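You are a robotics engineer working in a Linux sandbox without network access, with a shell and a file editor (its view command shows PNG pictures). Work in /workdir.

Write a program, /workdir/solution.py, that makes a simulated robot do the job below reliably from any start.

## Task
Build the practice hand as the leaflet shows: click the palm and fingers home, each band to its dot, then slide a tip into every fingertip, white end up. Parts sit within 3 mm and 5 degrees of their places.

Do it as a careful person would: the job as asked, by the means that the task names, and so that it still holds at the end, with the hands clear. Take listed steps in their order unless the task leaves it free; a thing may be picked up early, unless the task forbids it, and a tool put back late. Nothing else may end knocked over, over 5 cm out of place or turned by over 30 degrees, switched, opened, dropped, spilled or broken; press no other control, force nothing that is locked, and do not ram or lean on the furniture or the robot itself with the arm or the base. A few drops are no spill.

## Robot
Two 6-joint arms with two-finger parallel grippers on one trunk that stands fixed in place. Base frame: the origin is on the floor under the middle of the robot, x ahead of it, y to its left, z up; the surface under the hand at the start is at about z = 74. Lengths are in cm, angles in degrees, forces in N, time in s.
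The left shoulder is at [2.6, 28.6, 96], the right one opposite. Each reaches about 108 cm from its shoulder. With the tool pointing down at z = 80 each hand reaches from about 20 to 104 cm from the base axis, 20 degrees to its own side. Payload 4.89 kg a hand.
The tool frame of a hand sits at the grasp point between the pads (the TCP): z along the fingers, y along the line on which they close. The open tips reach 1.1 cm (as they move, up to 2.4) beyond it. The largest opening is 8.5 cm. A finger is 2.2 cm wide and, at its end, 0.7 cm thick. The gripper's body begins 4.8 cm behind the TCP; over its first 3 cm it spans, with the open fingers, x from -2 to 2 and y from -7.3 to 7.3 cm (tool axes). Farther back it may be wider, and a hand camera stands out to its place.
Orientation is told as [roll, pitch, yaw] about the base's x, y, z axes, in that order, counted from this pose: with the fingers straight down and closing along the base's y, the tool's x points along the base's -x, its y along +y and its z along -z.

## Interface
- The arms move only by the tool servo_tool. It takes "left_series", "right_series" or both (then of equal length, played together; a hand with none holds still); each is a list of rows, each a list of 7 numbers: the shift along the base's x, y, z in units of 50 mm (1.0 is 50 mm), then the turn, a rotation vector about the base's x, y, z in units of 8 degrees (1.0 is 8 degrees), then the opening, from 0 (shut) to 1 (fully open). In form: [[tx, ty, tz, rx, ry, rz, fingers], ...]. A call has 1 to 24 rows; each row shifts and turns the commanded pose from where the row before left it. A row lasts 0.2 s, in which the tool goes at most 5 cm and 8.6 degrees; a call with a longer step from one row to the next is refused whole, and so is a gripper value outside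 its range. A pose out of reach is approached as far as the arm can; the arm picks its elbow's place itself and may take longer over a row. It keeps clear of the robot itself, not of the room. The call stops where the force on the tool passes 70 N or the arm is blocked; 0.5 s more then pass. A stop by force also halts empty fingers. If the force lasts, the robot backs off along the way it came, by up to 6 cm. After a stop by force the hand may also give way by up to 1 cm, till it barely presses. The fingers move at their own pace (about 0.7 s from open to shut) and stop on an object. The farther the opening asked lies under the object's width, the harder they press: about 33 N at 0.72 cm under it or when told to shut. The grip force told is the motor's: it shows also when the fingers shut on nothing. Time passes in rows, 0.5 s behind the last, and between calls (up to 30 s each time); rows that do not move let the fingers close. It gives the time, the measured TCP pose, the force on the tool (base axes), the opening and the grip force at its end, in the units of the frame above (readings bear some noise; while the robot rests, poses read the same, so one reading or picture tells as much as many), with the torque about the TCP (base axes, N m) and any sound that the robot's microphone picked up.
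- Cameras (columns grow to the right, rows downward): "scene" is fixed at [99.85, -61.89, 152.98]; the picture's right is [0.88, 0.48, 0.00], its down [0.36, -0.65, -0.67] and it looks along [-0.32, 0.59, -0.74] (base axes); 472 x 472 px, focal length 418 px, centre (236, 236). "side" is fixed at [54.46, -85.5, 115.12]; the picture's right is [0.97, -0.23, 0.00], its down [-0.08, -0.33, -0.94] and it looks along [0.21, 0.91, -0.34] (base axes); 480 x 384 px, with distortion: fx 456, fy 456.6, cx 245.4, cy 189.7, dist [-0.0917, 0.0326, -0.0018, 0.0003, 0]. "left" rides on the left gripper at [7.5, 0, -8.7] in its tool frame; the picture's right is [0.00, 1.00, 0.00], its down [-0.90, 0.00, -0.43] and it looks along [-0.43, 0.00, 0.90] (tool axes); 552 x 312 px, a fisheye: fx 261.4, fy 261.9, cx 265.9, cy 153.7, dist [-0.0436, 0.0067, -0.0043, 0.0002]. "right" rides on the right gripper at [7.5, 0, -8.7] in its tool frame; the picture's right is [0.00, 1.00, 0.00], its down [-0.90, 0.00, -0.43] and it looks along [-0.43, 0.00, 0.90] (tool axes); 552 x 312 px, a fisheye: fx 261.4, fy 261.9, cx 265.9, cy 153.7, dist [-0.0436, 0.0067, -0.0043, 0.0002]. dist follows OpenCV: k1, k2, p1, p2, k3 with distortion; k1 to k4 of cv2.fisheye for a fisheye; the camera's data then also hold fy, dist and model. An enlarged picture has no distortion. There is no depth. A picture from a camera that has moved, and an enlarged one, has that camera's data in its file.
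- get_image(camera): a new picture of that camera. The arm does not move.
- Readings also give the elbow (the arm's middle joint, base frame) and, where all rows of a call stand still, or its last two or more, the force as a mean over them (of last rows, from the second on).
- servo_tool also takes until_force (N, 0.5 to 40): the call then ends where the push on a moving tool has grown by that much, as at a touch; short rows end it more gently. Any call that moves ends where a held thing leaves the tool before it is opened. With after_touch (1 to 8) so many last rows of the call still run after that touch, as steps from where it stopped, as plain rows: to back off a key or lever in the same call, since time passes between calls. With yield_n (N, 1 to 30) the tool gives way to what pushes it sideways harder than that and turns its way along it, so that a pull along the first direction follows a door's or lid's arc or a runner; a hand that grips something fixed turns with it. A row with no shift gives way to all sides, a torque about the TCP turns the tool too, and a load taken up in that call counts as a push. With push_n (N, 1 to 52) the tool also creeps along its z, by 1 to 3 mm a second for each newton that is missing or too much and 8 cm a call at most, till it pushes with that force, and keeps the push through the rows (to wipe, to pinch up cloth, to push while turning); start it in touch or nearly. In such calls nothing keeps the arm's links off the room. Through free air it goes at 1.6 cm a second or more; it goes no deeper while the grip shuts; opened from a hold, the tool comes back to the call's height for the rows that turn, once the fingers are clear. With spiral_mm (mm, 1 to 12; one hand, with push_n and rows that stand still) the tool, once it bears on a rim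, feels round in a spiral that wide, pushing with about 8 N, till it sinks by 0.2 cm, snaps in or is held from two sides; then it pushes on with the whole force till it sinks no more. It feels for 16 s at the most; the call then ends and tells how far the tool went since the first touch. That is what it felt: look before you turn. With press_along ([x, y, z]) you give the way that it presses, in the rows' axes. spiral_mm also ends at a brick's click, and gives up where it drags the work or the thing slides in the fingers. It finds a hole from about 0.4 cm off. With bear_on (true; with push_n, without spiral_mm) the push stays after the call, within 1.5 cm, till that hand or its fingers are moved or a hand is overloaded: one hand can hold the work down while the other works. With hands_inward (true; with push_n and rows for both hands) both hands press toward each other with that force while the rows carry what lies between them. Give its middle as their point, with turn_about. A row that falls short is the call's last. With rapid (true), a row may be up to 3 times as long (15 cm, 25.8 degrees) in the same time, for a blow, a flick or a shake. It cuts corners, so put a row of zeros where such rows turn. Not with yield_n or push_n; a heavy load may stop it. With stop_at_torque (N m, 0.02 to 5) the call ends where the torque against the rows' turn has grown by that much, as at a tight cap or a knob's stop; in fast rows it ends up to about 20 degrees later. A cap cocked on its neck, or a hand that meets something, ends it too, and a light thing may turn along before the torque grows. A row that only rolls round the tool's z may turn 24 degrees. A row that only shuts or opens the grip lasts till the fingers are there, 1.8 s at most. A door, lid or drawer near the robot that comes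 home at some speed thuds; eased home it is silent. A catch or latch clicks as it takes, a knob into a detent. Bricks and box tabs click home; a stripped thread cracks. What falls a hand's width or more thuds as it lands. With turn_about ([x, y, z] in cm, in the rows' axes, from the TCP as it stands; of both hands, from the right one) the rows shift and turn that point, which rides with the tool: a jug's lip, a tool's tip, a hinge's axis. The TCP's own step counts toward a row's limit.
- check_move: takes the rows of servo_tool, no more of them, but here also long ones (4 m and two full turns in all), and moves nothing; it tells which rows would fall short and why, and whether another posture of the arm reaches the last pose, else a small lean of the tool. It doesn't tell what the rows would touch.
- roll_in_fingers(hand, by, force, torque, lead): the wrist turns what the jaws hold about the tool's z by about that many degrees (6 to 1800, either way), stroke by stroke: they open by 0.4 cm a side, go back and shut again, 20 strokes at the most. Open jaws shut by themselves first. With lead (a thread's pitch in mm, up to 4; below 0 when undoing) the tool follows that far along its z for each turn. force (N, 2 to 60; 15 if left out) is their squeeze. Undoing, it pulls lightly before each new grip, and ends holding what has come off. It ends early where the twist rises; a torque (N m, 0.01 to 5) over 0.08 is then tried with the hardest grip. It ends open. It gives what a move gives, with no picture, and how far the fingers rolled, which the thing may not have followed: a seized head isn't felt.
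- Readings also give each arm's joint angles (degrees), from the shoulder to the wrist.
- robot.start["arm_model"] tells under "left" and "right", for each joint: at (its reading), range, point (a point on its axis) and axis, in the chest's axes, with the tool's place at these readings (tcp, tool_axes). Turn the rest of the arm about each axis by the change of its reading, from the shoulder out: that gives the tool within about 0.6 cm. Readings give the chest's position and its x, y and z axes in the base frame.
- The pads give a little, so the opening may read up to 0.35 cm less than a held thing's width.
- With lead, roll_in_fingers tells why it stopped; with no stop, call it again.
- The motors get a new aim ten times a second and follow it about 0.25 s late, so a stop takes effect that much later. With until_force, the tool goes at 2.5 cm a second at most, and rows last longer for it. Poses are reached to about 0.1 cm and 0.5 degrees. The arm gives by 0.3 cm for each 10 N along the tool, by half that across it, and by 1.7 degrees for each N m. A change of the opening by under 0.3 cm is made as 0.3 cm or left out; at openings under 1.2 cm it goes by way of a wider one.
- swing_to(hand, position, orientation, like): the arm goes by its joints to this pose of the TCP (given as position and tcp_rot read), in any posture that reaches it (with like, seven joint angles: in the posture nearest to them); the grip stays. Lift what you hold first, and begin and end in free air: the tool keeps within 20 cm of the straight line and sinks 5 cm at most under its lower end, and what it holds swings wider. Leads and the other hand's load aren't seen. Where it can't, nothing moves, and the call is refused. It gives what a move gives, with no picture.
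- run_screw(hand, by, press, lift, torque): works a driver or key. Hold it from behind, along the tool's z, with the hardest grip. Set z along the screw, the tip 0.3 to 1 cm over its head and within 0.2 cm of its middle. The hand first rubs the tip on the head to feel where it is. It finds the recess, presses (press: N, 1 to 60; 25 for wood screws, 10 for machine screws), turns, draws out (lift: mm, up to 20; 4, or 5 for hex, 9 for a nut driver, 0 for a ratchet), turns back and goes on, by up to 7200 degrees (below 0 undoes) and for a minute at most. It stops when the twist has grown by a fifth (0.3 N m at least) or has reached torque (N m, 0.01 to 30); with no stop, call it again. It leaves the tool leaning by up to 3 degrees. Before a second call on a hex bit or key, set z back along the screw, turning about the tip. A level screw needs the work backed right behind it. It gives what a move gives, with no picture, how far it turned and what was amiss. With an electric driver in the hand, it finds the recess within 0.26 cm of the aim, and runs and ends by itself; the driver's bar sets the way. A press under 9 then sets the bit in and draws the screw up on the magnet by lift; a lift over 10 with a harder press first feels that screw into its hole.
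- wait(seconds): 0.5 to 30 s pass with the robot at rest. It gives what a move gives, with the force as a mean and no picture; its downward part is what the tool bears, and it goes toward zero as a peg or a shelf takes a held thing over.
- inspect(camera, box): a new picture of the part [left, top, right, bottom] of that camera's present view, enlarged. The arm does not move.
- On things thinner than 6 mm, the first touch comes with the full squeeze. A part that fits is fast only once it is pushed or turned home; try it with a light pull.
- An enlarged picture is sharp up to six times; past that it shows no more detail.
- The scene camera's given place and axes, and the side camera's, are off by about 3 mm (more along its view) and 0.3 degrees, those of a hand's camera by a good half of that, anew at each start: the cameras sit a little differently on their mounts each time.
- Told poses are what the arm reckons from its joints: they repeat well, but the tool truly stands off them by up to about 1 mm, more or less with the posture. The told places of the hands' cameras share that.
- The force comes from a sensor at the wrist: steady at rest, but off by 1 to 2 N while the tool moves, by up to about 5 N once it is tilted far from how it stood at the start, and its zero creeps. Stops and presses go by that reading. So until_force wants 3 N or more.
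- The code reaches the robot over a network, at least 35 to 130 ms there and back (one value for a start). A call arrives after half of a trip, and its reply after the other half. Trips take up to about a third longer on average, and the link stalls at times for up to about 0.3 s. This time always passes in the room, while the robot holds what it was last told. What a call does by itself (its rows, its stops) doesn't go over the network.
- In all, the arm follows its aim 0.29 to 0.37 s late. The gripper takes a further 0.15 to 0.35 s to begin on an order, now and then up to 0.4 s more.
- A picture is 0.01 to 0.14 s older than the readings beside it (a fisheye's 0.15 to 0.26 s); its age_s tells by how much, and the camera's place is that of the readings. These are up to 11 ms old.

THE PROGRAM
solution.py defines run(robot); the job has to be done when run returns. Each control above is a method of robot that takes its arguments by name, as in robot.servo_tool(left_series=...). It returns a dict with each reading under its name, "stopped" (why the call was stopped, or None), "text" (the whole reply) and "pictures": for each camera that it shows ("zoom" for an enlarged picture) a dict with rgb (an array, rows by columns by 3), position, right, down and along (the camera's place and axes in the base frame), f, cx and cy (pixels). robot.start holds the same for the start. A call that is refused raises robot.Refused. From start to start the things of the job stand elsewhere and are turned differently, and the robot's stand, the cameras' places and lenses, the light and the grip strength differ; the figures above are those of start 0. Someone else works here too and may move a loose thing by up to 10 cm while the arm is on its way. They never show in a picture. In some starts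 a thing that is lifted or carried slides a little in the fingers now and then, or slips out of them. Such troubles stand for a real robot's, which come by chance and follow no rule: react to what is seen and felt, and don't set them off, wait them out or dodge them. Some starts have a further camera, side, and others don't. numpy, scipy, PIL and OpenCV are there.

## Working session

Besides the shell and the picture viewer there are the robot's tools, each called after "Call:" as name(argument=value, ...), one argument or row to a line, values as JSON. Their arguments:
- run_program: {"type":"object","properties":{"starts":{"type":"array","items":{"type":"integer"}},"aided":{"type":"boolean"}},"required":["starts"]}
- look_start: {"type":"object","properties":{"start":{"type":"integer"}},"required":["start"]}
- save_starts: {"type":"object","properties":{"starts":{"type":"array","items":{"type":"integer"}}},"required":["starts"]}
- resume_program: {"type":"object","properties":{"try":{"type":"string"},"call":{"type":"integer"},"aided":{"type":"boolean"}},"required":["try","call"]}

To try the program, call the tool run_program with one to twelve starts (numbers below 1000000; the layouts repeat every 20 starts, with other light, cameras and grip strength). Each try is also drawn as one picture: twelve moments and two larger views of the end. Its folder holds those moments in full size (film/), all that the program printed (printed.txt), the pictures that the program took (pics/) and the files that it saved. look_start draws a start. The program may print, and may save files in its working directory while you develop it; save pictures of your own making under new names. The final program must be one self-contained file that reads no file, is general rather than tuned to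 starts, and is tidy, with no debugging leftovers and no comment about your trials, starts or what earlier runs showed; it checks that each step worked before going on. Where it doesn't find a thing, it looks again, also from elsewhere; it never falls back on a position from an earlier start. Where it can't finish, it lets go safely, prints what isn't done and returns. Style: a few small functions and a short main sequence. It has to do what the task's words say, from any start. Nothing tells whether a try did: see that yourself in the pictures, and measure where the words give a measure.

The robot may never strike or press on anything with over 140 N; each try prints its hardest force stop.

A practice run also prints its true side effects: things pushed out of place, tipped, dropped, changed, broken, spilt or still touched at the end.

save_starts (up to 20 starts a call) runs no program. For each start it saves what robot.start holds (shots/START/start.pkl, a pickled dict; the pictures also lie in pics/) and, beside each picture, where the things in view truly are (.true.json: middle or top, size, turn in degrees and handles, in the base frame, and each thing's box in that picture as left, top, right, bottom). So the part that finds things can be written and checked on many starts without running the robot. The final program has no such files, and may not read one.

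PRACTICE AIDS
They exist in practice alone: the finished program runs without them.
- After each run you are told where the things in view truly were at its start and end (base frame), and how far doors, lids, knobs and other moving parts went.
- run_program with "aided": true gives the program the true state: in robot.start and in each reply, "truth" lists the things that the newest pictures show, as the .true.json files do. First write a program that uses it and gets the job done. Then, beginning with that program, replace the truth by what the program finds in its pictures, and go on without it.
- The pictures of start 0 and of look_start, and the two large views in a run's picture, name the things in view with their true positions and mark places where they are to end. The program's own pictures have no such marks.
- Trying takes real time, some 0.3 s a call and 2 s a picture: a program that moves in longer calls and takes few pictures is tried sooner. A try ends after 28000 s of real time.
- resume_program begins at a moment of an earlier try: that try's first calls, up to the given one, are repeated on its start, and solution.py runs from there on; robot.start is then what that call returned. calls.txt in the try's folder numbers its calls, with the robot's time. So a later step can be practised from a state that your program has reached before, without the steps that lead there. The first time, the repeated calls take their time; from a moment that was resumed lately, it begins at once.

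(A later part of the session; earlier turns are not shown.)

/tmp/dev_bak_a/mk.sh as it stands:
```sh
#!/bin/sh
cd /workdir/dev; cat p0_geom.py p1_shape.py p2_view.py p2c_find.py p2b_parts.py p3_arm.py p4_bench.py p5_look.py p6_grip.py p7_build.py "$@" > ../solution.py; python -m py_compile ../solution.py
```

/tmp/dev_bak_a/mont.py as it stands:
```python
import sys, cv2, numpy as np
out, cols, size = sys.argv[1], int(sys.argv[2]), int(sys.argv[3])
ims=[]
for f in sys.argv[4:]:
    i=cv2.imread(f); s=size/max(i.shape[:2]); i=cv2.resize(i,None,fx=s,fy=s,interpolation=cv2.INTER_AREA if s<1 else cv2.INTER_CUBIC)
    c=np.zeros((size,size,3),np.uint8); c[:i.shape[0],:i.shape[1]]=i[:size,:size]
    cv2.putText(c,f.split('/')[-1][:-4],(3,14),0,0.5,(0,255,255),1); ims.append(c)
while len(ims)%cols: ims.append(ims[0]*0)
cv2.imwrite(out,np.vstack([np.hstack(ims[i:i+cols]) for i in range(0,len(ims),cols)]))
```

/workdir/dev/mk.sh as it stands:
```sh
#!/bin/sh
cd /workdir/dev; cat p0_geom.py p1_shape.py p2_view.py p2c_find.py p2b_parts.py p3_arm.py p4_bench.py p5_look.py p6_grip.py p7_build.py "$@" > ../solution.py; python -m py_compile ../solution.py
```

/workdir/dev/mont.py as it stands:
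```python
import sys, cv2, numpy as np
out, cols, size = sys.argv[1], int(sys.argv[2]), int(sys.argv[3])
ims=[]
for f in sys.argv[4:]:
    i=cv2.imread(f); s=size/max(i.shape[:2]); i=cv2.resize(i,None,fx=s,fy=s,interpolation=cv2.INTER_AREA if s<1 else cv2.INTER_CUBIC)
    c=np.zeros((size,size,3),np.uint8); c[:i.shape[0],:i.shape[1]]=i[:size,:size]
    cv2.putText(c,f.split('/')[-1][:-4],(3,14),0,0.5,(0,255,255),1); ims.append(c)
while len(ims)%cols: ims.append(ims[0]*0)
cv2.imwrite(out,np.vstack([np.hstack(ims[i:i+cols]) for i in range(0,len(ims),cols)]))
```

```bash
cd /workdir; sed -n 1201,1766p solution.py
```

```text
    room = min(bench.room(hand_boxes(min(WIDEST, width + 1.1), width), T, points) for T in (low, high))
    if (room <= 0.1 * spare or angle(tool[:3, 2], -Z) > 45
            or not all(bench.reaches(arm, shift(spare, 0, spare) @ T) for T in (high, front))):
        return 0.0
    seen = visible(mouth_of(bench, name)[None], high @ arm.mount, nearby(bench, name, goal))[0]
    return min(room, 0.5) + 0.3 * seen + 0.1 * bench.reaches(arm, shift(0, 0, STANDOFF + 1) @ low)


def hands_apart(one, other):
    """How far two hands on the same part stay from each other; below 0 if the arms cannot bring them together so."""
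    if not 60 < angle(one.tool[:3, 2], other.tool[:3, 2]) < 140:
        return -1.0
    points = apply(one.tool, box_points(hand_boxes(one.opening, one.width), 5).reshape(-1, 3))
    return box_gap(hand_boxes(other.opening, other.width), other.tool, points)


def ranked_grips(bench, arm, name, rooms):
    """An arm's grips on a part, given the room round each, with their merits: over 2 if the arm can build the part in
    with it, about 1 if the other hand can take over for that. The best come first."""
    grips, points = grips_of(name), bench.obstacles(but=[name])
    takeovers = [g for g in grips if g.builds and build_merit(bench, bench.other(arm), name, g.tool, g.width, points)]
    fitting = [(min(room, 0.5) - g.cost, g) for g, room in zip(grips, rooms) if room > 0.1]
    ranked, passable = [], 0
    for merit, g in sorted(fitting, key=lambda r: -r[0]):
        building = g.builds and build_merit(bench, arm, name, g.tool, g.width, points)
        if building:
            merit += 2 + building
        elif passable < 30 and any(hands_apart(g, other) > 0.3 for other in takeovers):
            merit, passable = merit + 0.8, passable + 1
        ranked.append((merit, g))
    return sorted(ranked, key=lambda r: -r[0])


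def is_worth_trying(bench, T):
    """Whether a hand at a pose comes steeply enough from above, and has not failed there before."""
    return angle(T[:3, 2], -Z) < 50 and not any(
        size(T[:3, 3] - old[:3, 3]) < 0.35 and abs(T[:3, :3].T @ old[:3, :3]).trace() > 2.97 for old in bench.balked)


def best_pick(bench, name):
    """The merit, arm and grip of the best way to pick a part up."""
    T, points = bench.places[name], bench.obstacles(but=[name])
    points = points[np.linalg.norm(points - T[:3, 3], axis=1) < 32]
    raised = shift(0, 0, 0.5 * (name in TIPS and angle(T[:3, 2], Z) > 60)) @ T
    rooms = [min(bench.room(hand_boxes(g.opening, g.width), raised @ g.tool @ shift(0, 0, -back), points)
                 for back in (0, 2.5))
             if is_worth_trying(bench, T @ g.tool) else -1 for g in grips_of(name)]
    choices = [(-9, None, None)]
    for arm in (bench.left, bench.right):
        crossing = max(0, arm.outward * (bench.centre[1] - T[1, 3]))
        usable = ((merit, g) for merit, g in ranked_grips(bench, arm, name, rooms)[:200]
                  if all(bench.reaches(arm, T @ g.tool @ shift(0, 0, -back)) for back in (0, STANDOFF))
                  and bench.apart(arm, T @ g.tool, bench.other(arm).parking))
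        for merit, g in itertools.islice(usable, 12):
            strain = 0.003 * angle((T @ g.tool)[:3, 2], -Z) + 0.0005 * abs(arm.posture(T @ g.tool)[5]) + 0.02 * crossing
            choices.append((merit - strain, arm, g))
    return max(choices, key=lambda c: c[0])


def ways_out(bench, skin, points, lengths):
    """Level steps that would bring a part (points on it) into the open and nearer to the middle, the best first."""
    walls, scored = KDTree(points[points[:, 2] > skin[:, 2].min() + 0.4]), []
    for bearing in range(0, 360, 15):
        way = turn(Z, bearing)[:3, 0]
        crowding = [np.mean(np.maximum(1 - walls.query(skin[::3] + k * way)[0] / 3.5, 0) ** 2) for k in range(7)]
        for length in lengths:
            x, y, _ = skin.mean(0) + length * way - bench.centre
            if x > TABLE_FRONT + 4:
                cost = crowding[length] + 2 * max(crowding[:length + 1]) + 0.003 * (2 * length + np.hypot(x + 12, y))
                scored.append((-cost, length * way))
    return best_of(scored, 50)


def is_lying_tip(bench, name):
    return name in TIPS and abs(bench.places[name][2, 2]) < 0.7


def shut_hand(point, bearing, lean):
    """The pose of a shut hand, leaning so, whose pads have their lowest edge at a point."""
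    return shift(point) @ turn(Z, bearing) @ turn(Y, lean) @ DOWN @ shift(1.1 * (lean > 0), 0, -pad_reach(0))


def drags(place, steps, free):
    """Free poses of the shut hand on top of a lying tip, each with a step."""
    top, along = apply(place, 2 * Z) + (0.1 + 0.45 * abs(place[2, 1])) * Z, place[:3, 2]
    for across in (0, 0.4, -0.4):
        poses = [shut_hand(top + across * unit(np.cross(Z, along)) + off * along, bearing, lean)
                 for lean in (0, 30, 45, 60) for off in (0, 1, -1) for bearing in range(0, 360, 15)]
        yield from ((T, step) for step, T in itertools.product(steps, filter(free, poses)))


def pushes(skin, radius, steps):
    """Poses of the shut hand behind a part (points on it), each with a step: low down, or else at its highest point."""
    boxes, middle = hand_boxes(0), skin.mean(0)
    spots = middle - 0.5 * (middle[2] - skin[:, 2].min()) * Z, skin[skin[:, 2].argmax()] - 0.6 * Z
    for spot, step, lean, aside, yaw in itertools.product(spots, steps, (0, 30, 45), (0, 1, -1), range(0, 360, 30)):
        T = shut_hand(spot + aside * radius / 4 * np.cross(Z, unit(step)), heading(step) + yaw, lean)
        while box_gap(boxes, T, skin) < 0.3:
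            T = shift(-0.4 * unit(step)) @ T
        if box_gap(boxes[[0, 4]], shift(step / 2) @ T, skin) <= 0:  # the pads get to it
            yield T, step


def shoves(bench, name):
    """Ways (arm, pose of the shut hand, step) to shove a part into the open, the best first."""
    place, shape, points = bench.places[name], shape_of(name), bench.obstacles(but=[name])
    skin, drag = apply(place, shape.skin), is_lying_tip(bench, name)
    points = points[np.linalg.norm(points - skin[0], axis=1) < 35]

    def free(T):
        return bench.room(hand_boxes(0), T, points) > (0.05 if drag else 0.15)

    arms = (bench.left, bench.right) if skin[:, 1].mean() > bench.centre[1] - 8 else (bench.right, bench.left)
    steps = ways_out(bench, skin, points, (1, 2) if drag else (2, 4, 6))
    for T, step in drags(place, steps, free) if drag else pushes(skin, shape.radius, steps):
        stops = [shift(step) @ T, shift(step / 2) @ T, T, shift(0, 0, 3) @ T]
        if all(map(free, stops)):
            yield from ((arm, T, step) for arm in arms if all(bench.reaches(arm, stop) for stop in stops)
                        and bench.apart(arm, T, bench.other(arm).parking))


# ---------------------------------------------------------------- picking up and handing over


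def creep(arm, target, force, step=0.3):
    """Go straight to a pose in short rows; tells whether the hand met something on the way."""
    return bool(arm.move(target, step, until_force=force))


def part_view(bench, arm, name, T):
    shape = shape_of(name)
    return bench.view(arm, apply(T, shape.middle), 2 * shape.radius + 2)


def sideways(shape, T, view, others):
    """How far across a view's line of sight a thing at about pose T really stands, and the merit of that."""
    line = unit(apply(T, shape.middle) - view.pose[:3, 3])
    steps = np.mgrid[-0.3:0.31:0.06, -0.3:0.31:0.06].reshape(2, -1).T @ view.pose[:3, :2].T
    scores = colour_match(shape, T, [view], others, steps) - 0.2 * np.linalg.norm(steps, axis=1)
    starts = [T, shift(steps[scores.argmax()]) @ T, fit(shape, T, [view], (0.4, 0.3), (0.1, 0.01), others)[0]]
    seen, merit = recognise(shape, starts, [view], others, spread=(0.1, 0.01), coarse=())
    step = gap(T, seen)[0]
    return step - (step @ line) * line, merit


def flat_in_jaws(arm, view):
    """The pose in the hand of a plate held by its faces: midway between the dark pads in the hand's own view."""
    lattice = np.mgrid[1.1:1.2, -0.9:0.9:0.005, 0.5:2.1:0.2].T[:, :, 0]
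    pixels = view.project(apply(arm.tool, lattice)).astype(np.float32)
    slope = np.gradient(cv2.remap(cv2.GaussianBlur(view.image, (0, 0), 1), pixels, None, cv2.INTER_CUBIC).mean((0, 2)))
    apart = round((arm.opening + 0.26) / 0.005)
    y = lattice[0, (np.minimum(slope[:-apart], 0) * np.maximum(slope[apart:], 0)).argmin() + apart // 2, 1]
    normal, up = np.sign(arm.in_hand[1, 0]) * Y, unit(arm.in_hand[:3, 2] * [1, 0, 1])
    return pose(np.array([normal, np.cross(up, normal), up]).T, [arm.in_hand[0, 3], y, arm.in_hand[2, 3]])


def slipped_poses(arm, shape, views, others):
    """The likeliest poses of a held part that has slid in the jaws or swung there, mostly as its weight turns it."""
    lever = apply(arm.tool @ arm.in_hand, shape.middle) - apply(arm.tool, 1.5 * Z)
    sense = np.copysign(1, np.cross(lever, -Z) @ arm.tool[:3, 1])
    slides = np.mgrid[-1.2:1.21:0.12, 0:1, -1.2:1.7:0.12].reshape(3, -1).T
    shifts, tries = slides @ arm.tool[:3, :3].T, []
    for swing in sense * np.arange(-24, 61, 3):
        T = arm.tool @ shift(1.5 * Z) @ turn(Y, swing) @ shift(-1.5 * Z) @ arm.in_hand
        scores = np.mean([edge_match(shape, T, view, others, shifts) for view in views], 0)
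        scores = scores * colour_match(shape, T, views, others, shifts) ** 0.5 - 0.04 * np.linalg.norm(slides, axis=1)
        tries.append((scores.max() - 0.0007 * abs(swing), shift(shifts[scores.argmax()]) @ T))
    return best_of(tries, 3)


def settle(arm, views, others):
    """Note how the held part sits in the jaws; the hand's own view comes first."""
    shape, spread, twists = arm.load(), (0.2, 0.2, 0.2, 2.0, 2.0, 5.0), (0, -7, 7) if arm.holds in FINGERS else (0,)
    if arm.width < 0.5:
        arm.in_hand, views, spread = flat_in_jaws(arm, views[0]), views[1:], (0.003, 0.2, 0.2, 2.0, 0.02, 0.02)
    T, merit = recognise(shape, [arm.tool @ arm.in_hand], views, others, twists, spread, coarse=())
    starts = slipped_poses(arm, shape, views, others)
    slid, slid_merit = recognise(shape, starts, views, others, twists, spread, coarse=())
    if max(merit, slid_merit) < 0.4:
        raise Trouble("it does not sit in the jaws as it should")
    arm.in_hand = inverse(arm.tool) @ (slid if slid_merit > merit + 0.015 else T)
    if arm.holds in TIPS and ends_swapped(arm.tool @ arm.in_hand, views, others):
        arm.in_hand = arm.in_hand @ END_OVER_END
        raise Trouble("it is the wrong way round in the jaws")


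def check_hold(bench, arm):
    """Make sure that a hand still holds its part and, unless its camera sees that edge-on, how."""
    arm.rest()
    if arm.is_empty():
        raise Trouble("it has slipped out")
    if arm.width > 0.5:
        T = arm.tool @ arm.in_hand
        view, others = part_view(bench, arm, arm.holds, T), nearby(bench, arm.holds, T)
        step, merit = sideways(arm.load(), T, view, others)
        if merit < 0.35 or size(step) > 0.4:
            settle(arm, [view], others)


def present_grip(arm):
    return Grip(inverse(arm.in_hand), arm.opening, min(WIDEST, arm.width + 1.1), 0.0, False)


def take(bench, arm, name, grip, T):
    """Bring a hand to a part at about pose T, look once more, and shut the jaws on it."""
    arm.set_grip(grip.opening)
    bench.go(arm, T @ grip.tool @ shift(0, 0, -STANDOFF))
    arm.rest()
    giver, shape, view = bench.other(arm), shape_of(name), part_view(bench, arm, name, T)
    if giver.holds:
        settle(giver, [part_view(bench, giver, name, T), view], nearby(bench, name, T))
        shape, T = giver.load(), giver.tool @ giver.in_hand
        if hands_apart(present_grip(giver), grip) < -0.1:
            raise Trouble("it has shifted in the jaws")
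    step, merit = sideways(shape, T, view, nearby(bench, name, T))
    if merit < 0.4 and not giver.holds:
        raise Trouble("it is no longer where it was")
    T = shift(step * (merit > 0.3)) @ T
    target = T @ grip.tool
    arm.move(target @ shift(0, 0, 1.5 - STANDOFF), 1.0)
    creep(arm, target, 5)
    arrived = size(gap(arm.tool, target)[0]) < 0.45
    if arrived:  # a hard squeeze on its edges would flick a tip away
        arm.set_grip(grip.width - 0.27 if name in TIPS and grip.width > 1 else 0)
    if not arrived or not (grip.width + arm.grip) / 2 < arm.opening < grip.width + 0.5:
        bench.balked.append(target)
        arm.set_grip(grip.opening)
        arm.move(target @ shift(0, 0, -STANDOFF), 1.0)
        raise Trouble("the jaws missed it" if arrived else "something is in the way of the jaws")
    arm.holds, arm.in_hand, arm.width = name, inverse(arm.tool) @ T, grip.width


def let_go(arm, back=STANDOFF):
    """Open the jaws a little and draw them off."""
    arm.set_grip(min(WIDEST, arm.width + 1.1))
    arm.holds = None
    arm.move(arm.tool @ shift(0, 0, -back), 1.0)


def shove(bench, name):
    """Move a part that no grip fits on away from what is round it."""
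    if seat_of(bench, name, bench.places[name]) is not None:
        raise Trouble("no grip fits on it in its rack")
    arm, T, step = next(shoves(bench, name), [None] * 3)
    if arm is None:
        raise Trouble("no grip fits on it, and there is no room to shove it")
    bench.park(bench.other(arm))
    arm.set_grip(0)
    bench.go(arm, shift(0, 0, 3) @ T)
    touched = creep(arm, shift(0, 0, -0.4 * is_lying_tip(bench, name)) @ T, 3, 0.15)
    if is_lying_tip(bench, name):
        arm.play([arm.row()] * 3 + [arm.row(step / 20)] * 20, push_n=3, press_along=[0, 0, -1])
    elif not touched:
        creep(arm, shift(step) @ T, 6)
    bench.places[name] = shift(step * 0.7) @ bench.places[name]
    arm.move(shift(3 * Z - 0.3 * unit(step)) @ arm.tool, 1.0)


def lies_flat(shape, T, view):
    """Whether a view shows a board on the table at pose T, or crept a little from there."""
    spread, creeps = (1, 1, 0.05, 0.1, 0.1, 4), [(0, 0), (0.6, 0), (-0.6, 0), (0, 0.6), (0, -0.6)]
    starts = [T, *(fit(shape, T @ shift(x, y, 0), [view], (0.5, 0.35), spread)[0] for x, y in creeps)]
    return recognise(shape, starts, [view], spread=spread, coarse=())[1] > 0.55


def lift(bench, arm, seat):
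    """Raise a part that has just been gripped. If it catches in its seat and takes the board along,
    set that down and shake the part free."""
    low, board = arm.tool, "right board" if arm.holds in TIPS else "left board"
    for shake in (0, 0.1, 0.2, 0.3):
        arm.move(shift(0, 0, 4) @ low, 0.7)
        arm.rest()
        if (seat is None or arm.is_empty()
                or lies_flat(SHAPES[board], bench.places[board], bench.view(arm, seat[:3, 3], 14))):
            return check_hold(bench, arm)
        creep(arm, low, 4)
        arm.play([arm.row(shake * way) for way in (X, -X, -X, X, Y, -Y, -Y, Y)])
    let_go(arm)
    raise Trouble("its board comes up with it")


def pick(bench, name):
    """Find a part and lift it; gives the arm that holds it."""
    for _ in range(3):
        find(bench, name)
        _, arm, grip = best_pick(bench, name)
        if arm:
            break
        shove(bench, name)
    else:
        raise Trouble("no grip fits on it")
    bench.park(bench.other(arm))
    take(bench, arm, name, grip, bench.places[name])
    lift(bench, arm, seat_of(bench, name, bench.places.pop(name)))
    return arm


def meeting(bench, giver, grip):
    """A pose of the held part at which the other hand can take it with a grip, or None."""
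    taker, held = bench.other(giver), inverse(giver.in_hand)
    one, two = held[:3, 2], grip.tool[:3, 2]
    across, up = giver.outward * unit(two - one), -unit(one + two)
    level = pose(np.array([np.cross(across, up), across, up]), 0) @ shift(-(held[:3, 3] + grip.tool[:3, 3]) / 2)
    points = bench.obstacles()
    choices = itertools.product((8, 11, 14), (0, 7), (9, 13, 18, 24), (0, 25, -25), (0, -20))
    for before, aside, height, yaw, pitch in sorted(choices, key=lambda c: np.abs(c) @ [2, 0.5, 1, 0.3, 0.3]):
        spot = shift(bench.centre[0] - before, bench.centre[1] / 2 - aside, TABLE + height)
        T = spot @ turn(Z, yaw) @ turn(Y, pitch) @ level
        hands = [*((giver, giver.boxes(), T @ held @ shift(0, 0, -back)) for back in (0, STANDOFF + 2)),
                 *((taker, hand_boxes(grip.opening), T @ grip.tool @ shift(0, 0, -back)) for back in (0, STANDOFF))]
        if (all(bench.room(boxes, tool, points) > BERTH and bench.reaches(arm, tool) for arm, boxes, tool in hands)
                and bench.apart(giver, T @ held, T @ grip.tool)):
            return T
    return None


def hand_over(bench, giver):
    """Let the other hand take the part with a more useful grip; gives that arm."""
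    taker, name = bench.other(giver), giver.holds
    held = present_grip(giver)
    for _, grip in ranked_grips(bench, taker, name, [hands_apart(held, g) - 0.1 for g in grips_of(name)])[:60]:
        T = meeting(bench, giver, grip)
        if T is not None:
            break
    else:
        put_down(bench, giver)
        raise Trouble("the other hand cannot take it")
    bench.park(taker)
    bench.go(giver, T @ held.tool)
    check_hold(bench, giver)
    take(bench, taker, name, grip, giver.tool @ giver.in_hand)
    let_go(giver, STANDOFF + 2)
    check_hold(bench, taker)
    return taker


def put_down(bench, arm):
    """Lay the held part on a free spot before the stand, coming from so high that it may hang any way."""
    points, boxes, height = bench.obstacles(arm), arm.boxes(), 2 * shape_of(arm.holds).radius + 3
    spots = [shift(bench.centre + [x, y, height]) @ turn(Z, yaw) @ DOWN
             for x in (-13, -10) for y in (0, 6, -6, 12, -12) for yaw in (0, 90, -90)]
    spots = [(box_gap(boxes, shift(0, 0, 4 - height) @ T, points), T) for T in spots if bench.reaches(arm, T)]
    for T in best_of(spots, 1):
        bench.go(arm, T)
    creep(arm, shift(0, 0, TABLE + 2.4 - arm.tool[2, 3]) @ arm.tool, 4, 0.2)
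    bench.places[arm.holds] = arm.tool @ arm.in_hand
    let_go(arm)


# ---------------------------------------------------------------- building in


def joint_views(bench, arm, name, shape, T, point, width):
    """This hand's and the other's picture of a part at about pose T, each set right by what takes the part;
    also tells whether that showed where it should."""
    base = goal_of(bench, name)[1]
    views = [bench.view(a, point, width) for a in (arm, bench.other(arm))]
    others, merits = nearby(bench, base, bench.places[base]) + [(shape, T)], []
    for view in views:
        step, merit = sideways(shape_of(base), bench.places[base], view, others)
        view.pose = shift(-step * (merit > 0.4)) @ view.pose
        merits.append(merit)
    return views, max(merits) > 0.45


def measure(bench, arm, point, width):
    """See with both hands' cameras how the held part stands to its place."""
    arm.rest()
    if arm.is_empty():
        raise Trouble("it has slipped out")
    T = arm.tool @ arm.in_hand
    views, steady = joint_views(bench, arm, arm.holds, arm.load(), T, point, width)
    if not steady:
        raise Trouble(f"the {goal_of(bench, arm.holds)[1]} is not where it was")
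    settle(arm, views, nearby(bench, arm.holds, T))


def push(arm, force):
    arm.play([arm.row()] * 8, push_n=force, press_along=[0, 0, -1])


def sink(arm, level, force):
    """Push the held part on down, past whatever catches lightly; tells whether the hand gets to a level."""
    while True:
        before = arm.tool[2, 3]
        push(arm, force)
        left = arm.tool[2, 3] - level
        if left < 0.35 or before - arm.tool[2, 3] < 0.15:
            return left < 0.35


def can_build(bench, arm):
    return build_merit(bench, arm, arm.holds, inverse(arm.in_hand), arm.width, bench.obstacles(), spare=0) > 0


def is_home(T, goal):
    return size(gap(T, goal)[0]) < 0.22 and angle(T[:3, 2], goal[:3, 2]) < 4


def insert(bench, arm, attempt):
    """Bring the held part before its place, line it up and push it in."""
    name, observer, arm.heard = arm.holds, bench.other(arm), ""
    (goal, base, depth), mouth = goal_of(bench, name), mouth_of(bench, name)
    width = 14 if base == "stand" else 9 if base == "palm" else 7

    def tool_at(ahead, height):
        return goal @ shift(-ahead, 0, height) @ inverse(arm.in_hand)

    bench.park(observer)
    bench.go(arm, tool_at(AHEAD, depth + 1.5))
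    bearing = -(45, 25, 65)[attempt % 3] * observer.outward
    if not bench.aim(observer, mouth, 34, (bearing, 65), nearby(bench, name, goal)):
        raise Trouble("the other hand cannot watch")
    measure(bench, arm, mouth + goal[:3, :3] @ [-AHEAD / 2, 0, 2], width + 8)
    if not can_build(bench, arm):
        raise Trouble("it has slid too far in the jaws")
    arm.move(tool_at(AHEAD, depth + 1.2), 0.5)
    bed = 0.15 * (name in TIPS)  # a tip comes down just off the nail bed and then slides along it
    blocked = creep(arm, tool_at(bed, depth + 0.7), 4)
    for lean in () if blocked else (0.3, 0.6, 0.9):
        measure(bench, arm, mouth, width)
        over, home = tool_at(-lean * bed, depth + 0.25), tool_at(-0.2 * bed, 0)
        arm.follow(arm.line(arm.tool, over, 0.1) + arm.line(over, home, 0.15), until_force=4)
        if sink(arm, home[2, 3], 10 if name in RUBBER else 5):
            return
        arm.move(shift(0, 0, max(0.4, gap(arm.tool, tool_at(0, depth + 0.7))[0][2])) @ arm.tool, 0.4)
        arm.move(shift(-bed * goal[:3, 0]) @ arm.tool)
    arm.move(shift(0.5 * Z - AHEAD * goal[:3, 0]) @ arm.tool, 0.7)
    raise Trouble("it does not go in")


def click_home(bench, arm):
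    """Push a rubber part that sits in its place till it snaps: in the grip, and failing that from above."""
    name, goal = arm.holds, goal_of(bench, arm.holds)[0]
    for force in (24, 30):
        if "snap" not in arm.heard:
            push(arm, force)
    top = apply(goal, shape_of(name).corners)[:, 2].max()
    upright = shift(*goal[:2, 3], top + pad_reach(0)) @ turn(Z, heading(arm.tool[:3, 1]) - 90) @ DOWN
    let_go(arm)
    if "snap" not in arm.heard:
        bench.go(arm, shift(0, 0, 2) @ upright)
        arm.set_grip(0)
        creep(arm, shift(0, 0, -0.3) @ upright, 4, 0.15)
        push(arm, 38)
        arm.move(shift(0, 0, 4) @ upright, 1.0)


def views_of_place(bench, name, arm):
    """Sets of pictures of a part's place: as the hands stand, from elsewhere, and after a fresh look at the stand."""
    goal, mouth, width = goal_of(bench, name)[0], mouth_of(bench, name), 14 if name in ("cuff", "palm") else 9
    for wish in (None, 10, 70):
        if wish:
            bench.aim(bench.other(arm), mouth, 34, (wish * arm.outward, 65), nearby(bench, name, goal))
        arm.rest()
        yield joint_views(bench, arm, name, shape_of(name), goal, mouth + Z, width)[0]
    recover(bench)
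    goal = goal_of(bench, name)[0]
    yield close_views(bench, mouth_of(bench, name) + Z, width, 27, nearby(bench, name, goal), heading(goal[:3, 0]))


def check_built(bench, name, arm):
    """Look at a part that has been let go in its place; if it is not home, note it as loose."""
    for views in views_of_place(bench, name, arm):
        goal, base, _ = goal_of(bench, name)
        starts, others = [goal @ shift(0, 0, z) for z in (0, 0.4, 0.8)], nearby(bench, name, goal)
        if name in TIPS and ends_swapped(goal, views, others):
            bench.places[name] = goal @ END_OVER_END
            raise Trouble("its white end is down")
        T, merit = recognise(shape_of(name), starts, views, others, spread=(0.2, 2.0), coarse=())
        if merit > 0.45 and is_home(T, goal) or "snap" in arm.heard:
            bench.places[name], bench.built[name] = goal, base
            return
        if merit > 0.45:
            bench.places[name] = T
    raise Trouble("it has not stayed in its place")


# ---------------------------------------------------------------- the job


def recover(bench, regrip=False):
    """After a mishap: see what the hands still hold and where the stand is. With regrip, a held part is put down."""
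    for arm in (bench.left, bench.right):
        if arm.holds:
            arm.rest()
            if arm.is_empty():
                arm.holds = None
            elif regrip:
                put_down(bench, arm)
    free, busy = (bench.right, bench.left) if bench.left.holds else (bench.left, bench.right)
    bench.park(free)
    bench.park(busy)
    follow_stand(bench, free)


def next_tip(bench):
    """The tip to take next, from right to left: one that needs no handing over, else one that any grip fits on,
    else one that is out of its seat."""
    loose = [name for name in TIPS if name not in bench.built]
    known = sorted((name for name in loose if name in bench.places), key=lambda name: bench.places[name][1, 3])
    easy = (name for least in (1.5, -5) for name in known if best_pick(bench, name)[0] > least)
    strays = [name for name in loose if name not in known or seat_of(bench, name, bench.places[name]) is None]
    return next(easy, (strays or known)[0])


def fetch(bench, name):
    """Get a part into a hand that can build it in; gives that arm."""
    arm = next((arm for arm in (bench.left, bench.right) if arm.holds), None) or pick(bench, name)
    for passes in itertools.count():
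        if can_build(bench, arm):
            return arm
        if passes == 5:
            put_down(bench, arm)
            raise Trouble("no hand gets a good grip on it")
        arm = hand_over(bench, arm)


def install(bench, name):
    """Put a part in its place, starting afresh after each mishap."""
    vain_searches = 0
    for attempt in range(15):
        try:
            if attempt:
                recover(bench, regrip=attempt % 3 == 0 and name not in TIPS)
                if name in TIPS and name in bench.places and not best_pick(bench, name)[1]:
                    name = next_tip(bench)  # there may be room for a grip once others are gone
            arm = fetch(bench, name)
            insert(bench, arm, attempt)
            if name in RUBBER:
                click_home(bench, arm)
            else:
                let_go(arm)
            return check_built(bench, name, arm)
        except Trouble as trouble:
            print(f"{name}: {trouble}")
            vain_searches += isinstance(trouble, Lost)
            if vain_searches == 3:
                break
    raise Trouble(f"the {name} could not be put in")


def stand_clear(bench):
    """Let go of what a hand may still hold, and take both hands away."""
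    for arm in sorted((bench.left, bench.right), key=lambda arm: bool(arm.holds)):
        try:
            if arm.holds:
                put_down(bench, arm)
            bench.park(arm)
        except Trouble as trouble:
            print(trouble)


def run(robot):
    bench = Bench(robot)
    try:
        find_stand(bench)
        survey(bench, 1, ["palm", "cuff", *FINGERS])
        survey(bench, -1, TIPS)
        for name in ("cuff", "palm", *FINGERS):
            install(bench, name)
        for _ in TIPS:
            install(bench, next_tip(bench))
    except Trouble as trouble:
        print(f"{trouble}; not done:", ", ".join(name for name in PARTS if name not in bench.built))
    stand_clear(bench)
```

```bash
cd /workdir/runs/063_start298; cat ../../dev/ids.py; awk '$2>820' calls.txt | grep -v "servo_tool\|wait" | awk '{printf "%s:%s ", $1, $2}' ; echo; ls pics | grep -v json | awk -F_ '$1>470' | tr '\n' ' '; ls
```

```text
import sys,glob,re
run,t0,t1=sys.argv[1],float(sys.argv[2]),float(sys.argv[3])
L=[l.split() for l in open(f'/workdir/runs/{run}/calls.txt') if 'inspect' in l]
fs=sorted(glob.glob(f'/workdir/runs/{run}/pics/*_zoom.png'),key=lambda f:int(f.split('/')[-1].split('_')[0]))
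print(' '.join(f for f,l in zip(fs,L[len(L)-len(fs):]) if t0<=float(l[1])<=t1))
423:821.0 426:825.2 430:831.7 436:840.9 442:851.7 443:851.8 447:858.8 448:858.9 454:869.9 455:870.0 459:882.5 462:886.7 466:894.0 472:903.0 478:914.0 479:914.1 483:921.2 484:921.3 490:932.0 491:932.0 495:944.5 498:948.7 502:955.6 508:964.6 514:974.8 515:974.9 519:982.0 520:982.1 526:993.1 527:993.2 531:1005.5 534:1009.7 539:1022.1 545:1031.3 551:1041.6 552:1041.7 561:1060.6 564:1065.0 568:1072.8 571:1078.2 574:1082.7 575:1083.4 576:1083.4 580:1091.4 583:1096.8 586:1101.1 589:1106.6 593:1115.1 596:1121.5 600:1159.2 603:1163.6 606:1175.7 610:1183.8 613:1189.3 617:1204.6 620:1209.0 623:1219.4 627:1228.0 630:1233.7 634:1249.2 637:1253.6 640:1263.0 644:1271.4 647:1277.4 651:1286.2 654:1291.7 657:1296.1 658:1296.7 659:1296.8 663:1304.8 666:1310.2 669:1314.4 672:1319.0 676:1328.2 679:1334.1 683:1343.2 690:1353.7 697:1378.8 700:1383.2 704:1391.0 707:1396.4 710:1400.8 711:1401.5 712:1401.6 716:1408.9 720:1417.0 723:1422.5 727:1433.8 734:1444.4 737:1452.3 741:1458.0 742:1458.1 755:1487.1 756:1487.2 760:1494.2 761:1494.3 767:1505.0 768:1505.1 
471_zoom.png 474_zoom.png 478_zoom.png 485_zoom.png 491_zoom.png 492_zoom.png 496_zoom.png 497_zoom.png 503_zoom.png 504_zoom.png 509_zoom.png 512_zoom.png 516_zoom.png 522_zoom.png 528_zoom.png 529_zoom.png 533_zoom.png 534_zoom.png 541_zoom.png 542_zoom.png 546_zoom.png 549_zoom.png 553_zoom.png 559_zoom.png 565_zoom.png 566_zoom.png 571_zoom.png 572_zoom.png 578_zoom.png 579_zoom.png 583_zoom.png 586_zoom.png 591_zoom.png 597_zoom.png 604_zoom.png 605_zoom.png 614_zoom.png 617_zoom.png 621_zoom.png 624_zoom.png 627_zoom.png 628_zoom.png 629_zoom.png 634_zoom.png 637_zoom.png 640_zoom.png 643_zoom.png 647_zoom.png 650_zoom.png 655_zoom.png 658_zoom.png 661_zoom.png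 665_zoom.png 668_zoom.png 672_zoom.png 675_zoom.png 679_zoom.png 683_zoom.png 686_zoom.png 690_zoom.png 693_zoom.png 696_zoom.png 700_zoom.png 703_zoom.png 708_zoom.png 711_zoom.png 714_zoom.png 715_zoom.png 716_zoom.png 720_zoom.png 723_zoom.png 726_zoom.png 729_zoom.png 733_zoom.png 736_zoom.png 740_zoom.png 748_zoom.png 755_zoom.png 758_zoom.png 762_zoom.png 765_zoom.png 768_zoom.png 769_zoom.png 770_zoom.png 774_zoom.png 778_zoom.png 781_zoom.png 786_zoom.png 793_zoom.png 796_zoom.png 800_zoom.png 801_zoom.png 814_zoom.png 815_zoom.png 819_zoom.png 820_zoom.png 827_zoom.png 828_zoom.png calls.txt
film
film.png
pics
printed.txt
solution.py
```

```bash
cd /workdir/dev; P=../runs/063_start298/pics; python3 mont.py ../v/a.png 6 320 $(for i in 583 586 591 597 604 605 614 617 627 634 637 640 643 647 650 655 658 733 736 740 748 755 774 786; do echo $P/${i}_zoom.png; done); sed -n 545,565p ../runs/063_start298/calls.txt
```

```text
545 1031.3 s inspect
546 1032.5 s wait
547 1036.3 s servo_tool
548 1039.4 s servo_tool
549 1040.5 s wait
550 1041.5 s wait
551 1041.6 s inspect
552 1041.7 s inspect
553 1043.2 s servo_tool
554 1045.7 s servo_tool
555 1048.4 s servo_tool
556 1049.4 s wait
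557 1052.5 s servo_tool
558 1056.4 s servo_tool
559 1059.5 s servo_tool
560 1060.6 s wait
561 1060.6 s inspect
562 1063.9 s servo_tool
563 1065.0 s wait
564 1065.0 s inspect
565 1069.0 s servo_tool
```

View /workdir/v/a.png

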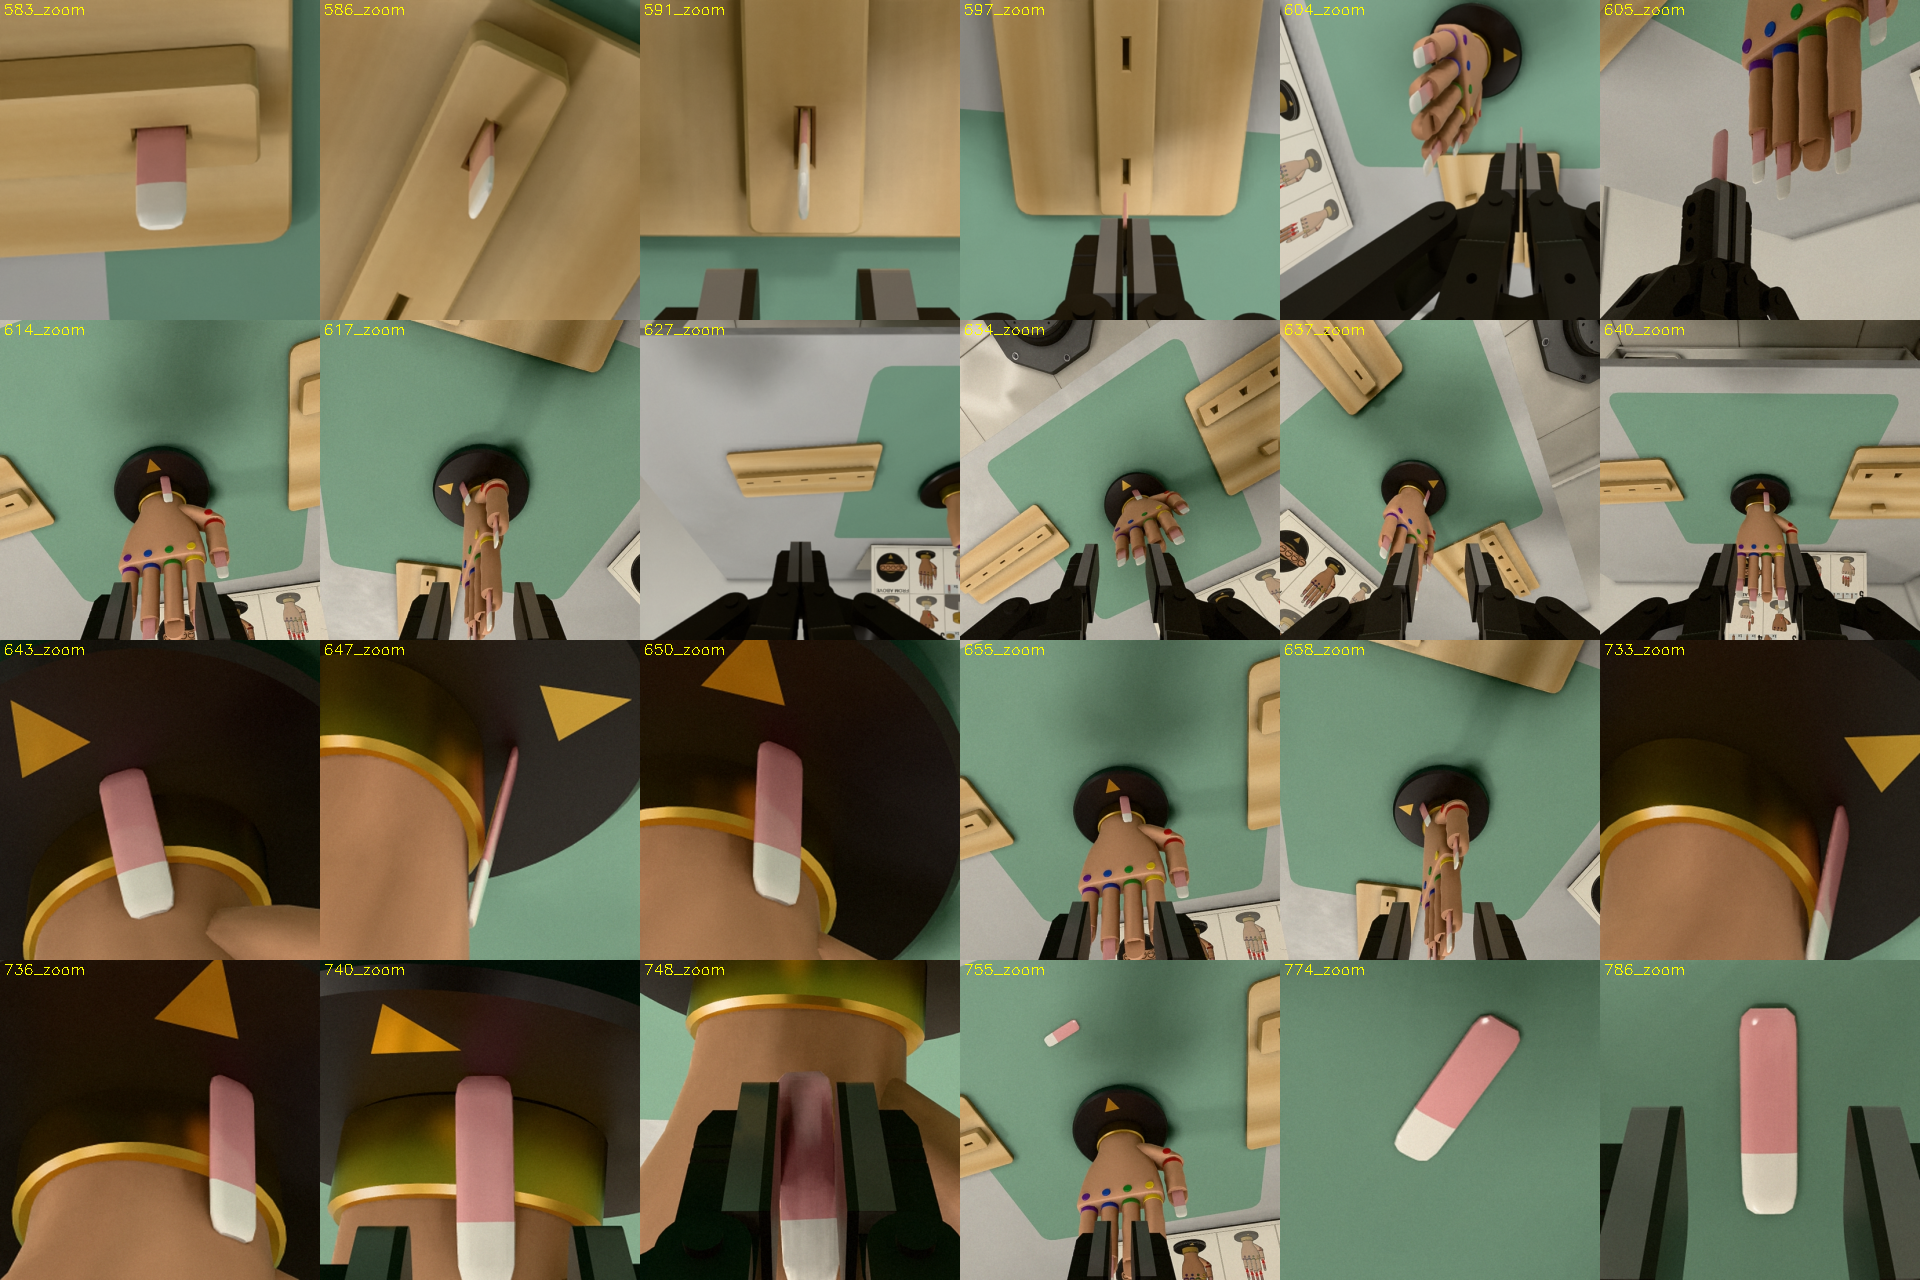

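```bash
cd /workdir/dev; ls -t | head -40; ls ../shots | tr '\n' ' '; cat j5.py | head -60; cat mkj.py
```

```text
clean_v5.py
j5.py
t_ag.py
mkres.py
lib.py
p7_build.py
p6_grip.py
p5_look.py
p4_bench.py
p3_arm.py
t_af.py
t_ae.py
t_ad.py
t_ac.py
bak4
clean_v4.py
j4.py
t_ab.py
t_y.py
t_aa.py
j3.py
bak3
look_tips.py
clean_v3.py
turn_test.py
cap.py
bak2
clean_v2.py
drop2.py
t_z.py
t_x.py
dbg.py
j2.py
mkj.py
j1.py
final_a.py
p1_shape.py
p2b_parts.py
p2_view.py
0 1 10 11 12 13 14 15 16 163 168 17 18 19 2 243 261 280 288 3 4 5 6 7 8 9 
import base64
def _run(robot):
    s = pickle.loads(base64.b64decode(START)); s['pictures']={k:dict(v,rgb=np.zeros((312,552,3),np.uint8)) for k,v in s['pictures'].items()}
    class R: start = s
    b=Bench(R)
    for a in (b.left,b.right): a.robot=robot; a.rest(); a.grip=a.opening; a.cast=np.array([.981,1.01,1.01]); a.heard=''
    b.places['stand']=shift(73.3,-1,73.95); b.places['left board']=shift(69.3,28.2,73.95); b.places['right board']=shift(70.3,-30,73.95)@turn(Z,-21)
    for n in ('cuff','palm',*FINGERS,*TIPS[:4]): g=goal_of(b,n); b.places[n]=g[0]; b.built[n]=g[1]
    body(b)
    stand_clear(b)
    views=close_views(b,b.centre+18*Z,16,27,(),0)
import sys,base64,pickle,subprocess
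s=pickle.load(open(f'/workdir/shots/{sys.argv[1]}/start.pkl','rb'))
s['pictures']={k:dict(v,rgb=None) for k,v in s['pictures'].items()}
open('/tmp/j.py','w').write(f'\nSTART={base64.b64encode(pickle.dumps(s))!r}\n'+sys.argv[3]+'\n')
subprocess.run(['./mk.sh',*sys.argv[2].split(),'/tmp/j.py'])
```

Call:
save_starts(
  starts=[298],
)

```text
shots/298: start.pkl, pics/000_scene.true.json, pics/000_right.true.json, pics/000_left.true.json, pics/000_side.true.json
```

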